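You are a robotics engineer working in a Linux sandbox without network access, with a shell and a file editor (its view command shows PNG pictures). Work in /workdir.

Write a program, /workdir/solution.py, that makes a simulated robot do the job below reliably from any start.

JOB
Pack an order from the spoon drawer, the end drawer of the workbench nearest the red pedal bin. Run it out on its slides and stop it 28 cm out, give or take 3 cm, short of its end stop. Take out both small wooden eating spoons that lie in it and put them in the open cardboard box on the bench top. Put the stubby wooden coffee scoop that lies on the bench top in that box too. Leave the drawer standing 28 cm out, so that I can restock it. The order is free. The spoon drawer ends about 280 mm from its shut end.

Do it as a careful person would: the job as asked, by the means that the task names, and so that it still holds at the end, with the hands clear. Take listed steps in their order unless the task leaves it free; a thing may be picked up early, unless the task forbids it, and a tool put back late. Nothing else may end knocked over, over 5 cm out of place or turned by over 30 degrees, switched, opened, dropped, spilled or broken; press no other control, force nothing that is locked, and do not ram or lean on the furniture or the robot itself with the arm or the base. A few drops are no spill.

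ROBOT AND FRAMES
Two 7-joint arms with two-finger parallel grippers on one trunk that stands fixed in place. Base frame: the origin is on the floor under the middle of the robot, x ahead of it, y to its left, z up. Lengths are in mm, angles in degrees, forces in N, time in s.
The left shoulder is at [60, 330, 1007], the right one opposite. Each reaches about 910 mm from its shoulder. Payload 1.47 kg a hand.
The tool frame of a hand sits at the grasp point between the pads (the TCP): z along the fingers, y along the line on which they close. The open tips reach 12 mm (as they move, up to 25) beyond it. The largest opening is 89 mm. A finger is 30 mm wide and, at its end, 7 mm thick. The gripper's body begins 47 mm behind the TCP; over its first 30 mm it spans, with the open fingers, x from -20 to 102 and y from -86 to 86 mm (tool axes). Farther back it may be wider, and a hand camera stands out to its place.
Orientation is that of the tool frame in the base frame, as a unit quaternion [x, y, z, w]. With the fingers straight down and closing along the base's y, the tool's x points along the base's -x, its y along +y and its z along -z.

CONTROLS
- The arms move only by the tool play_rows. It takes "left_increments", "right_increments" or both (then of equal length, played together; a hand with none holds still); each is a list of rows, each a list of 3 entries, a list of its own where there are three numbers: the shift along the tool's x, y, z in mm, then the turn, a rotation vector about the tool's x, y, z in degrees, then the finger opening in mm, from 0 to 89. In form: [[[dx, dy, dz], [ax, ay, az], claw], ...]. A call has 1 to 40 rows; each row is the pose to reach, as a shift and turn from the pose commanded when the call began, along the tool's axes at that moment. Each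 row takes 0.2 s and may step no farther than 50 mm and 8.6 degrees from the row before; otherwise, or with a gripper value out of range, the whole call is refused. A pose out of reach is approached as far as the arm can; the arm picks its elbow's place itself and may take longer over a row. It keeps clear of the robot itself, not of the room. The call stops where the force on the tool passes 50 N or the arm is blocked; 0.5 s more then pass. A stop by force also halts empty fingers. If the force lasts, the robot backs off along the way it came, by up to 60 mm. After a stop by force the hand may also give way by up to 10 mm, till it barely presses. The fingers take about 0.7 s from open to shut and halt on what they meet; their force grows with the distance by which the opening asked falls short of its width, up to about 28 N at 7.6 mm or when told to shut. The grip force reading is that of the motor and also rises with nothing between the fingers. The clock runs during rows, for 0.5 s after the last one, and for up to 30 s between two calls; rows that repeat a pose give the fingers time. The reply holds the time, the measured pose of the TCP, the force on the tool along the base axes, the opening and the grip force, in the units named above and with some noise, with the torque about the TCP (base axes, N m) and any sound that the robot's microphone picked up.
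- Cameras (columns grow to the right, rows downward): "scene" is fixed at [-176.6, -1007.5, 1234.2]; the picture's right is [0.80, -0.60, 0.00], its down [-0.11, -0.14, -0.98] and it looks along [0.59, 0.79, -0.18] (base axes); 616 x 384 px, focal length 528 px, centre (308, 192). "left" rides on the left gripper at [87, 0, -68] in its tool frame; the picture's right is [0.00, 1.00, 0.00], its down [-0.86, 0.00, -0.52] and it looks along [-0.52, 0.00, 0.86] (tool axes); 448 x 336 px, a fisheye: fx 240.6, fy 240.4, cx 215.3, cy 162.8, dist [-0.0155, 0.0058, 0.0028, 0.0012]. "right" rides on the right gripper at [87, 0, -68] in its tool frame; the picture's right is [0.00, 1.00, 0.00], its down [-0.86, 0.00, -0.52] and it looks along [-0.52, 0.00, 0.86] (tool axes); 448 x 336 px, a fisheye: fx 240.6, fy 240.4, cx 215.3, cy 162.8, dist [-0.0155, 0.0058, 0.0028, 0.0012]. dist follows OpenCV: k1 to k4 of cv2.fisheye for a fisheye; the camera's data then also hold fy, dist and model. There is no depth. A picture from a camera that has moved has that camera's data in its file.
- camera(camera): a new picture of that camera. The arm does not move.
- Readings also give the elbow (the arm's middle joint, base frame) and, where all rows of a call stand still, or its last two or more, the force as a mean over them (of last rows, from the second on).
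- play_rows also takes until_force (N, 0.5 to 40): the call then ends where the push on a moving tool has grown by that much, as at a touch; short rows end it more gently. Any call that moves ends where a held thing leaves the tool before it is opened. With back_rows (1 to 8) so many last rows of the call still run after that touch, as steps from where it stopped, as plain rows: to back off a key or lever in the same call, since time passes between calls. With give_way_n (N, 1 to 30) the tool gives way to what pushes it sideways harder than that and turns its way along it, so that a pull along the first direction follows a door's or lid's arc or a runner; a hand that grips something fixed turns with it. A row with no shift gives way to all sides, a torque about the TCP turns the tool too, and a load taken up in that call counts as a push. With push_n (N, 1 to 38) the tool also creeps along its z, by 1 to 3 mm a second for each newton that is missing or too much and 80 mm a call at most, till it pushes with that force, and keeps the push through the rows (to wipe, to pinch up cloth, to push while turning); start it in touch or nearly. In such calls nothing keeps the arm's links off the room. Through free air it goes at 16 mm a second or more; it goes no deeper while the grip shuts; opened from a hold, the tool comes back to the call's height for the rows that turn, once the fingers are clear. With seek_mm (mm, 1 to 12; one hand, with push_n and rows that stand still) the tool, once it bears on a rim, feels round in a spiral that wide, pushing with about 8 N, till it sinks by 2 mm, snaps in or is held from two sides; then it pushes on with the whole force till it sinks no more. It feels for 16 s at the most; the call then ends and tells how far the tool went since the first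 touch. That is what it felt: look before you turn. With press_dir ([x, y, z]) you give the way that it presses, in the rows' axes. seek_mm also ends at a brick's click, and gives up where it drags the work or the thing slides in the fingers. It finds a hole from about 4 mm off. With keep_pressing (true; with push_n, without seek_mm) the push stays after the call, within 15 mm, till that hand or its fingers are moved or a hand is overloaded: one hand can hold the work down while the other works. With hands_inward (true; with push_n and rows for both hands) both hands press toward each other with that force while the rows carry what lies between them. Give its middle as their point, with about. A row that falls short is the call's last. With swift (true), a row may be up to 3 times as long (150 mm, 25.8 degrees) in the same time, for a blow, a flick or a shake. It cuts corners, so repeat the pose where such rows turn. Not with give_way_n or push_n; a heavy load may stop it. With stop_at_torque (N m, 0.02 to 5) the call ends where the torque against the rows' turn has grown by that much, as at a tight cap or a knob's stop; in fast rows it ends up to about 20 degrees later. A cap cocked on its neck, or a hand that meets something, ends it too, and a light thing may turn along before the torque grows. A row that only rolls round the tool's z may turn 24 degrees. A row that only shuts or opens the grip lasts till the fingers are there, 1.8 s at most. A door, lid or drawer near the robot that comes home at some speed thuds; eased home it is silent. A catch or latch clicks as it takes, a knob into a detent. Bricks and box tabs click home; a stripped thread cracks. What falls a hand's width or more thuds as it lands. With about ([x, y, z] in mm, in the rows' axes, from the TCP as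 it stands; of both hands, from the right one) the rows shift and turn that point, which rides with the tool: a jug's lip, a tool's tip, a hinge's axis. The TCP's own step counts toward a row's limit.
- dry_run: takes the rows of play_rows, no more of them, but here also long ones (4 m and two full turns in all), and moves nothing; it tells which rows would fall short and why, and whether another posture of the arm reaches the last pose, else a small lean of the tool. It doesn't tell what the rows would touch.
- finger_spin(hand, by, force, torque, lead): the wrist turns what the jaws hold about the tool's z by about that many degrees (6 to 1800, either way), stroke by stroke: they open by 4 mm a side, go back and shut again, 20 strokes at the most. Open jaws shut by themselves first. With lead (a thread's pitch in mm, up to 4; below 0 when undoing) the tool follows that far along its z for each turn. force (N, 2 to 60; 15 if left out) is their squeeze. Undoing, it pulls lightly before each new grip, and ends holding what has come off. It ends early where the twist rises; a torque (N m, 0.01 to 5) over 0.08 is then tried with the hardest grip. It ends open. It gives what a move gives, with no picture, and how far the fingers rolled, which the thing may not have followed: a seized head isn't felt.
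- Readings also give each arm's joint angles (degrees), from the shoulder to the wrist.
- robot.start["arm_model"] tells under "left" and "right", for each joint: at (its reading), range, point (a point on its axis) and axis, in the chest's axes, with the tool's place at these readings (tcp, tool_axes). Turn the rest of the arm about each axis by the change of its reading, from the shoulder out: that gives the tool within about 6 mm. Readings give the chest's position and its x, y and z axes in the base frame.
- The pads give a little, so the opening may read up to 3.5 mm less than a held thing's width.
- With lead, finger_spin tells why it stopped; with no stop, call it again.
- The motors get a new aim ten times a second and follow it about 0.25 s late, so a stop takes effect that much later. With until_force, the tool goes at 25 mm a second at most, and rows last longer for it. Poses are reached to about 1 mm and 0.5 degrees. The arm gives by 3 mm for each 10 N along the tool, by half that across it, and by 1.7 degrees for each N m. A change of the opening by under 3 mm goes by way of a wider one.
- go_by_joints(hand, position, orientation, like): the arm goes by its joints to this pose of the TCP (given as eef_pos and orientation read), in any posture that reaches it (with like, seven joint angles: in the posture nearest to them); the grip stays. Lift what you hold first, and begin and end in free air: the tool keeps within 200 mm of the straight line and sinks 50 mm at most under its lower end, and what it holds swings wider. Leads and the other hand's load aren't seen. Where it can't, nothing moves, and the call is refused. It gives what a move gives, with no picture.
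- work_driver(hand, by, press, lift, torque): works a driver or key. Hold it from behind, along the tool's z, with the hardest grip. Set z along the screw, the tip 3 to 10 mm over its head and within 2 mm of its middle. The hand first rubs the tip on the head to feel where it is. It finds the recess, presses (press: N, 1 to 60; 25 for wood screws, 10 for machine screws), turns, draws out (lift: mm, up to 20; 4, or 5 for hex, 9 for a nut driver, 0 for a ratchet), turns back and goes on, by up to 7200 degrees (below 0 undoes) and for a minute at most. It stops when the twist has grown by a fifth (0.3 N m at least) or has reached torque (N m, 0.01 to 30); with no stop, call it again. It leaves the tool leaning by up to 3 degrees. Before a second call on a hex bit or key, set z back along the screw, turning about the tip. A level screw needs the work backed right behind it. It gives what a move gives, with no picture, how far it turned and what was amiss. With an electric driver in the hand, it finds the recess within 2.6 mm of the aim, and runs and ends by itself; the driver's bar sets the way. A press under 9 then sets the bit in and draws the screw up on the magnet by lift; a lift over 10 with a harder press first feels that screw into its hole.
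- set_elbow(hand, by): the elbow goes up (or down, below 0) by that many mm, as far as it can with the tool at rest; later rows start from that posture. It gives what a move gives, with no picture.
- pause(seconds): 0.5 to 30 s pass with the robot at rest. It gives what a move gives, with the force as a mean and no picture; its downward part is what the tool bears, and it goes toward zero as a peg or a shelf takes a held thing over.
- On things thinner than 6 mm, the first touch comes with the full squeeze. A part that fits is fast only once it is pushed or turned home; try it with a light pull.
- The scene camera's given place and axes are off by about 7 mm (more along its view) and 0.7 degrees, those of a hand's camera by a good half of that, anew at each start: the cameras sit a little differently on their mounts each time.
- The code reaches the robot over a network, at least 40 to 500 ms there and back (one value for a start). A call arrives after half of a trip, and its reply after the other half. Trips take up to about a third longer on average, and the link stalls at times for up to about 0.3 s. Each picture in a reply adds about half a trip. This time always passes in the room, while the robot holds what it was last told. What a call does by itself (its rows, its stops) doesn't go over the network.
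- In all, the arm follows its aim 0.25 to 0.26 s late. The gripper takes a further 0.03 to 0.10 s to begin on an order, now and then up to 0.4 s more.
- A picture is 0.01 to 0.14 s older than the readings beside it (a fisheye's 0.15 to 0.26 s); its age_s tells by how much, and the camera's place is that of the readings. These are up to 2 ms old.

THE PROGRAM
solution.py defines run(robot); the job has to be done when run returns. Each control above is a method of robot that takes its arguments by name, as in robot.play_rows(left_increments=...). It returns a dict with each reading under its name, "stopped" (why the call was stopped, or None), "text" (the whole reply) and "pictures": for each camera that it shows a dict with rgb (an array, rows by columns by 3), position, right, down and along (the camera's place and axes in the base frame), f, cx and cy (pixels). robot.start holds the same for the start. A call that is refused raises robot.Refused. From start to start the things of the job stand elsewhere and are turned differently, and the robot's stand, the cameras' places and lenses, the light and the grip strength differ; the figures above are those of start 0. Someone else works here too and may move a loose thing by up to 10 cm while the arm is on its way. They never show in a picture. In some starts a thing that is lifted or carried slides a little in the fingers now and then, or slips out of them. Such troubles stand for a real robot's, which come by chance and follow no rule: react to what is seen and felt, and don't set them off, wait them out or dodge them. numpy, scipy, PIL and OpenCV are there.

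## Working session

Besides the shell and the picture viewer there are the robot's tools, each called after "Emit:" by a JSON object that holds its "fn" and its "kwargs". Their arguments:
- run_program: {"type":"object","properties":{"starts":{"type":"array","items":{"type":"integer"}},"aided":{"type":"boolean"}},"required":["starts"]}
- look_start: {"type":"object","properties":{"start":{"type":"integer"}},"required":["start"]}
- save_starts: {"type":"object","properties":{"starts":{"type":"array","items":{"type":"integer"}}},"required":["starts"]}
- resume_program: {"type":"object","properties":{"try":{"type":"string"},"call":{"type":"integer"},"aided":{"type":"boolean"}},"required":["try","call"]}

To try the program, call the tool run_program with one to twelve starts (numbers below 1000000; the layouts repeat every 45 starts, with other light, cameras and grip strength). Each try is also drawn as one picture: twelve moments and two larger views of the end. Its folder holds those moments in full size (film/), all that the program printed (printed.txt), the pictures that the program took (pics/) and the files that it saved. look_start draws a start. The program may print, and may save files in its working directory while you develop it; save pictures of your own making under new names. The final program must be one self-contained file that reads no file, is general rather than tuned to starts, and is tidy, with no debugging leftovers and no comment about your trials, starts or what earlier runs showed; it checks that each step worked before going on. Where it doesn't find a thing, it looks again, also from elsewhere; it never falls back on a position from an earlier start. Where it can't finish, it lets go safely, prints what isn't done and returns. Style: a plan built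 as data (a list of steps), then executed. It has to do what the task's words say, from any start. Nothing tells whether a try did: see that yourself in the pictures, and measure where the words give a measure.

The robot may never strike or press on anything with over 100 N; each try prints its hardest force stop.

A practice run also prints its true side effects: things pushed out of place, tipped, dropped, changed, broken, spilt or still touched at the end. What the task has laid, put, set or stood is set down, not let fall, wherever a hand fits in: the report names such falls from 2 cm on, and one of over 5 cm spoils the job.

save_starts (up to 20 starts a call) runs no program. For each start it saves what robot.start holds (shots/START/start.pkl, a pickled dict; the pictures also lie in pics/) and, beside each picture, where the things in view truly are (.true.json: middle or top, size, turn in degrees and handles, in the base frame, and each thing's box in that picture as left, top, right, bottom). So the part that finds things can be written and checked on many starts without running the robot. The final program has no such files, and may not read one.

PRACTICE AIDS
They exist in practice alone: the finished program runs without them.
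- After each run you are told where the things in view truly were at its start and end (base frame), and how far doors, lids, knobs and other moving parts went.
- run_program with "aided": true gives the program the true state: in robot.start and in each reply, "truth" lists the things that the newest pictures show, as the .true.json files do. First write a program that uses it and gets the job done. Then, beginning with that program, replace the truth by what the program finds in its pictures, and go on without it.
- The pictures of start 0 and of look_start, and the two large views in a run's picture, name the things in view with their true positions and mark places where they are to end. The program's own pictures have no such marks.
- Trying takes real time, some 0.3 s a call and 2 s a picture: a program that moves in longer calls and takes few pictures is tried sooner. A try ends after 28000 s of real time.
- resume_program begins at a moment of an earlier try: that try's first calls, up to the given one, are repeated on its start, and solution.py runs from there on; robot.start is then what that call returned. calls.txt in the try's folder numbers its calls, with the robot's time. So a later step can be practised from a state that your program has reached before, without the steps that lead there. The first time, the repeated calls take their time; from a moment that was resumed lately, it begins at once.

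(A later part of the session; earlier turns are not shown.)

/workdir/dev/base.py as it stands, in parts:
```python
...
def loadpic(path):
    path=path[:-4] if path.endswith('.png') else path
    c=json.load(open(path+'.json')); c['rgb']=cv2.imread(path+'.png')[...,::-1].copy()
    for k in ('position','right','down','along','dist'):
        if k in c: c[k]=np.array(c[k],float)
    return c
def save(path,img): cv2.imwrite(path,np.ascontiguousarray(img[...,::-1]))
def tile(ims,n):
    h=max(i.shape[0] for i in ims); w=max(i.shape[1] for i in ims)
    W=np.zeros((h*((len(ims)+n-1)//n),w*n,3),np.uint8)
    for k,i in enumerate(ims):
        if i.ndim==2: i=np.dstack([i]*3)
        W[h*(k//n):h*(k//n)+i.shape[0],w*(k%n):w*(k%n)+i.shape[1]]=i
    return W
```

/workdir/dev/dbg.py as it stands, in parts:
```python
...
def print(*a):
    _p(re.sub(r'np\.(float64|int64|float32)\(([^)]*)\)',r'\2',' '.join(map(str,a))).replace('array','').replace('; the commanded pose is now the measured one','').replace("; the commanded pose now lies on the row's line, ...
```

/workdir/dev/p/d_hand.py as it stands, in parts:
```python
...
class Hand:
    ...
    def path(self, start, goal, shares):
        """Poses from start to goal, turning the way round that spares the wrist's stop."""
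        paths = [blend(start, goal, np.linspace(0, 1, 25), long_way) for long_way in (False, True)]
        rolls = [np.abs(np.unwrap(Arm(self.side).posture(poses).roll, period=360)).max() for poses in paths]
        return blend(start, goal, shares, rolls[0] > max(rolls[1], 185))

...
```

View /workdir/pics/t.png

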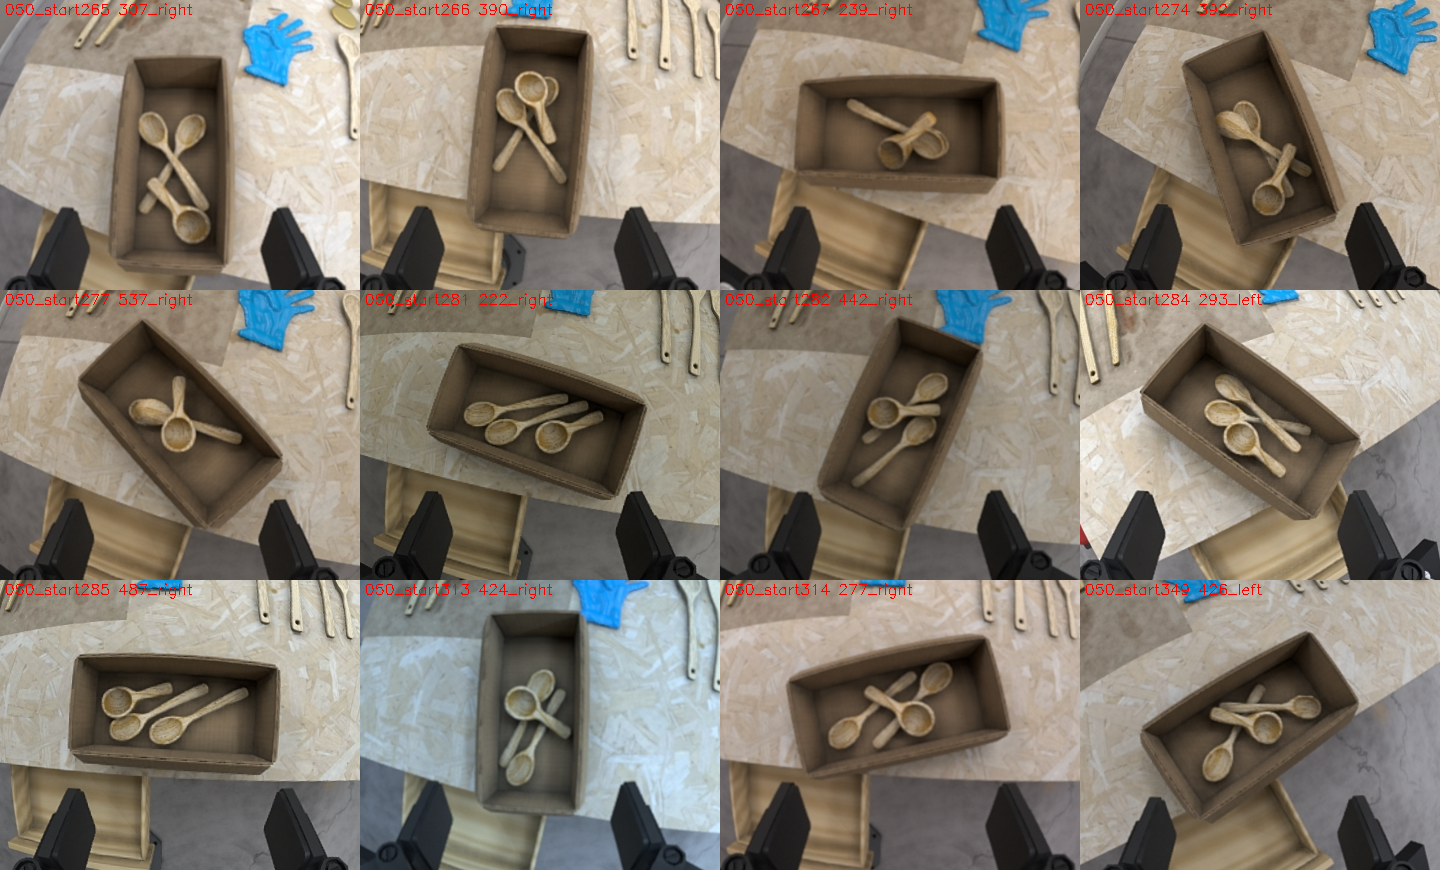

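```bash
cd /workdir && cat dev/verify.py; ls runs/050_start267/pics | grep png | tail -30 | tr '\n' ' '; echo; ls runs/050_start277/pics | grep png | tail -30| tr '\n' ' '; echo; cat runs/050_start267/printed.txt
python3 - <<'E'
import cv2, numpy as np
a=cv2.imread('runs/050_start267/pics/239_right.png'); b=cv2.imread('runs/050_start277/pics/537_right.png')
print(a.shape)
A=cv2.resize(a[70:230,150:330],None,fx=4,fy=4,interpolation=cv2.INTER_CUBIC)
B=cv2.resize(b[70:230,140:320],None,fx=4,fy=4,interpolation=cv2.INTER_CUBIC)
cv2.imwrite('pics/t2.png',np.hstack([A,B]))
E
```

```text
import sys,glob; sys.path.insert(0,'/workdir/dev')
from base import *
ims=[]
for d in sorted(sum([glob.glob(p) for p in sys.argv[1:]],[])):
    fs=[f for f in sorted(glob.glob(d+'/pics/*.png'),key=lambda f:int(f.split('/')[-1].split('_')[0])) if '/000_' not in f]
    # last close view from above the bench
    pick=[f for f in fs if 1215<loadpic(f)['position'][2]<1285 and loadpic(f)['position'][0]>560 and loadpic(f)['along'][2]<-0.8]
    f=pick[-1] if pick else fs[-1]
    im=loadpic(f)['rgb'][:290,40:400].copy(); cv2.putText(im,d[5:]+' '+f.split('/')[-1][:-4],(4,14),0,0.5,(255,0,0),1); ims.append(im)
save('/workdir/pics/t.png',tile(ims,4))
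043_left.png 047_left.png 066_left.png 069_left.png 077_left.png 091_left.png 102_left.png 105_left.png 112_left.png 127_left.png 135_left.png 147_left.png 157_left.png 160_left.png 163_left.png 166_left.png 170_left.png 173_left.png 179_left.png 196_left.png 202_right.png 205_right.png 208_right.png 212_right.png 218_right.png 229_right.png 239_right.png 243_left.png 259_left.png 262_left.png 
342_left.png 348_left.png 360_left.png 363_left.png 366_left.png 369_left.png 376_left.png 391_left.png 394_left.png 397_left.png 401_left.png 407_left.png 422_left.png 425_left.png 428_left.png 431_left.png 437_left.png 449_left.png 458_right.png 475_left.png 484_right.png 494_right.png 503_right.png 508_left.png 515_right.png 525_right.png 527_right.png 537_right.png 541_left.png 544_left.png 
The drawer stands 280 mm out.
The drawer stands 280 mm out.
The order is packed.
(336, 448, 3)
```

View /workdir/pics/t2.png

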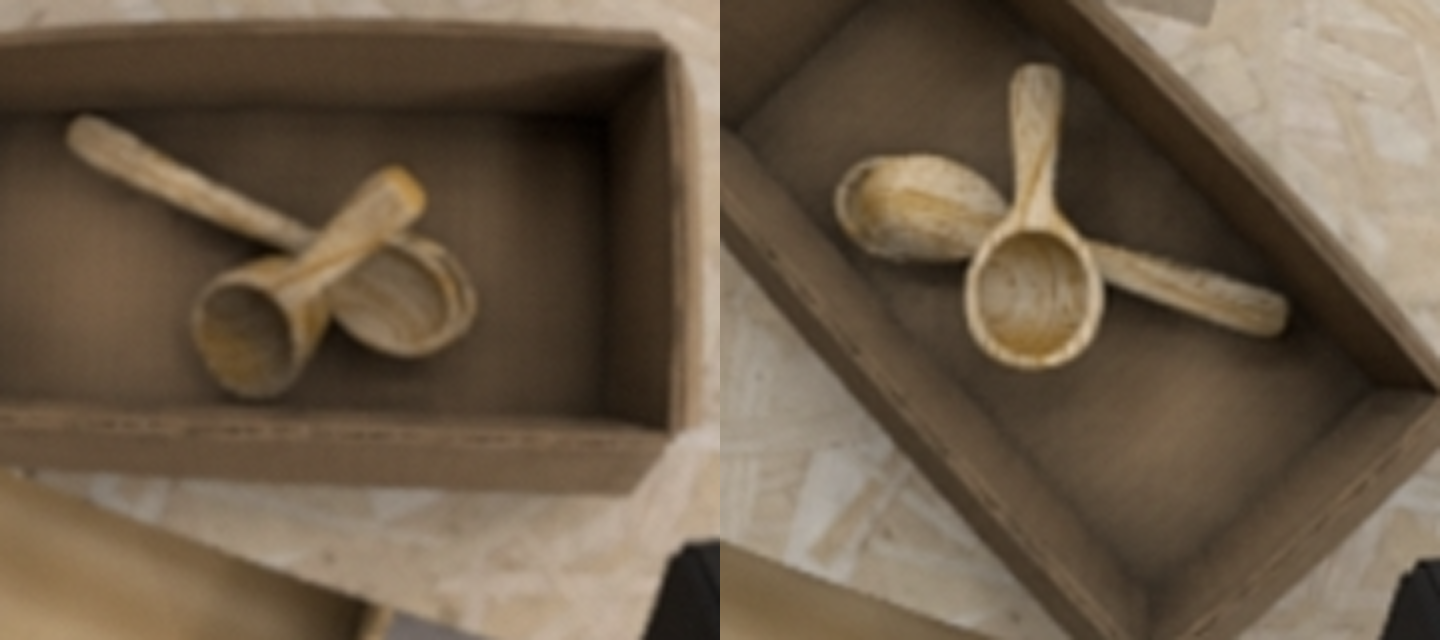

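```bash
cd /workdir && python3 - <<'E'
import sys,glob; sys.path.insert(0,'/workdir/dev')
from base import *
ims=[]
for d in ['runs/050_start267','runs/050_start277']:
    fs=[f for f in sorted(glob.glob(d+'/pics/*.png'),key=lambda f:int(f.split('/')[-1].split('_')[0])) if '/000_' not in f]
    P={f:loadpic(f) for f in fs}
    pick=[f for f in fs if P[f]['position'][2]>1050 and P[f]['position'][0]>560 and P[f]['along'][2]<-0.7]
    print(d,[f.split('/')[-1] for f in pick])
    sel=pick[-10:]+fs[-2:]
    for f in sel:
        im=P[f]['rgb'][:290,40:400].copy(); cv2.putText(im,d[14:]+' '+f.split('/')[-1][:-4],(4,14),0,0.5,(255,0,0),1); ims.append(im)
save('/workdir/pics/t.png',tile(ims[:12],4)); save('/workdir/pics/t2.png',tile(ims[12:],4))
E
```

```text
runs/050_start267 ['006_left.png', '010_left.png', '014_left.png', '017_left.png', '021_left.png', '047_left.png', '066_left.png', '102_left.png', '157_left.png', '160_left.png', '163_left.png', '166_left.png', '173_left.png', '179_left.png', '202_right.png', '205_right.png', '208_right.png', '212_right.png', '239_right.png', '243_left.png', '259_left.png']
runs/050_start277 ['006_left.png', '011_left.png', '014_left.png', '018_left.png', '022_left.png', '059_right.png', '062_right.png', '066_right.png', '070_right.png', '296_right.png', '503_right.png', '508_left.png', '515_right.png', '525_right.png', '527_right.png', '537_right.png', '541_left.png']
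```

View /workdir/pics/t.png

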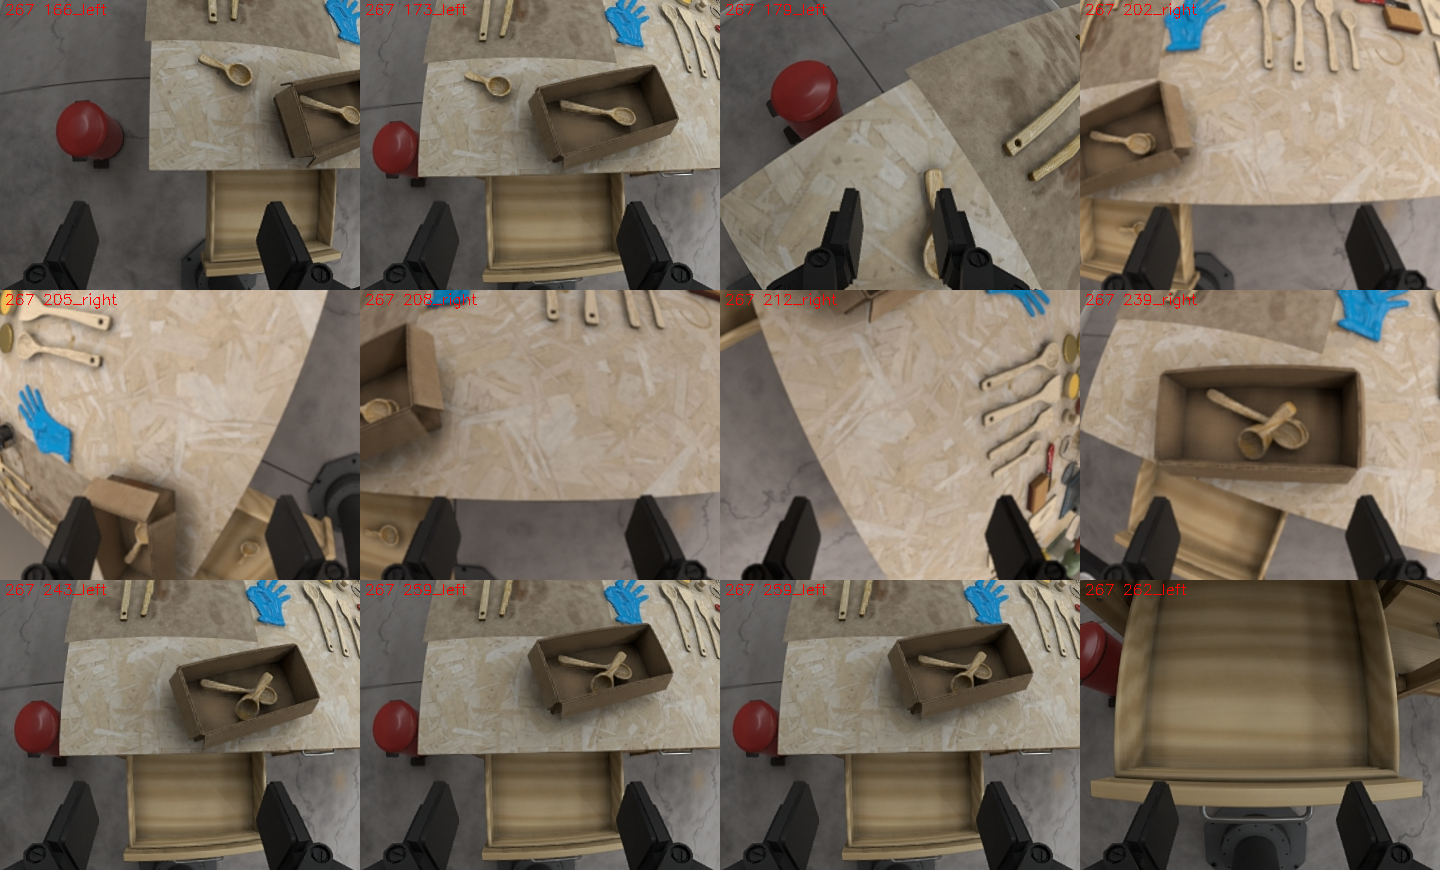

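View /workdir/pics/t2.png

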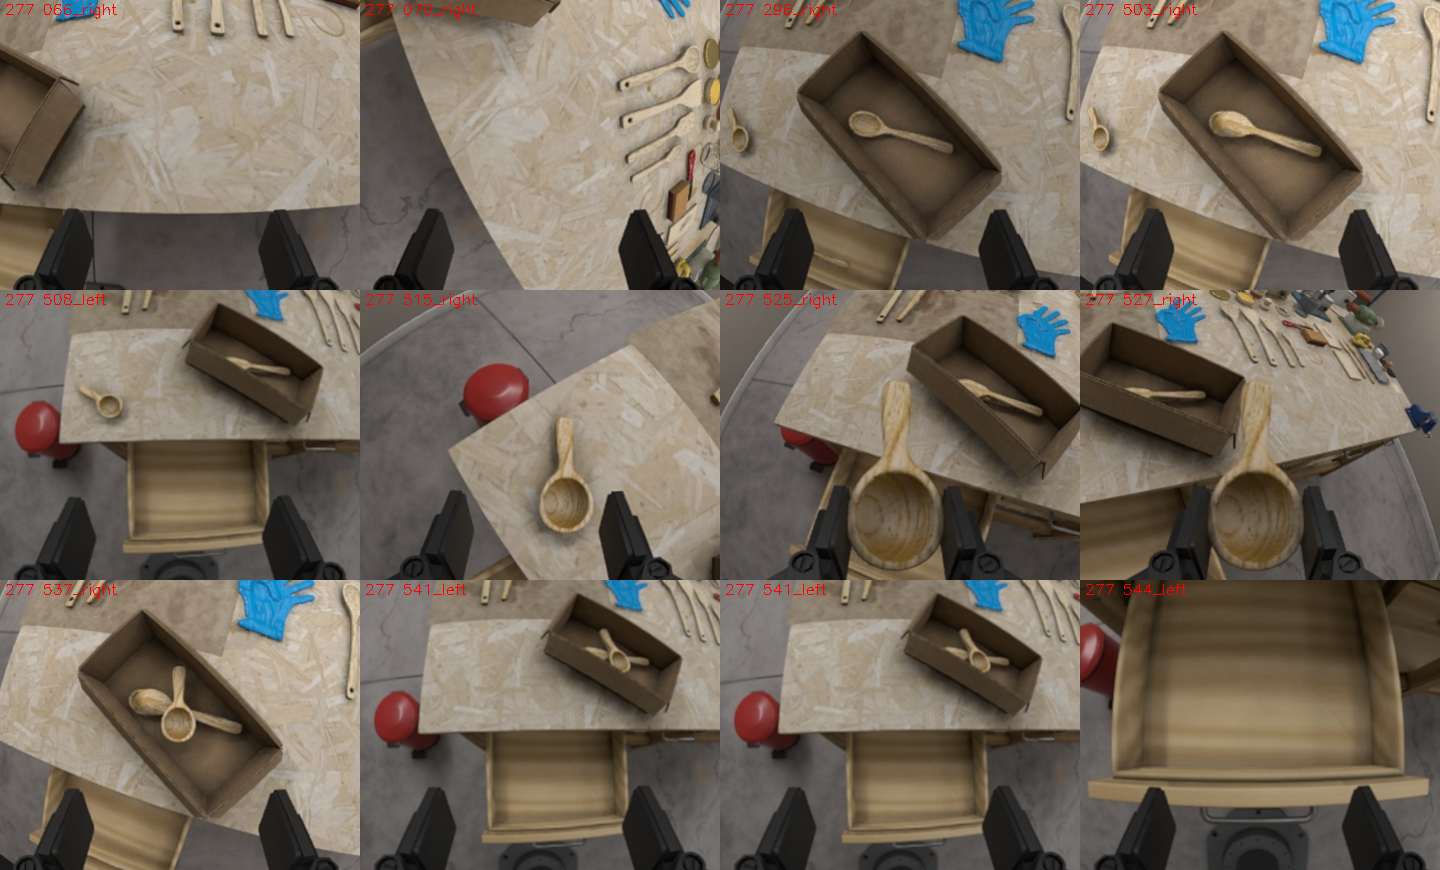

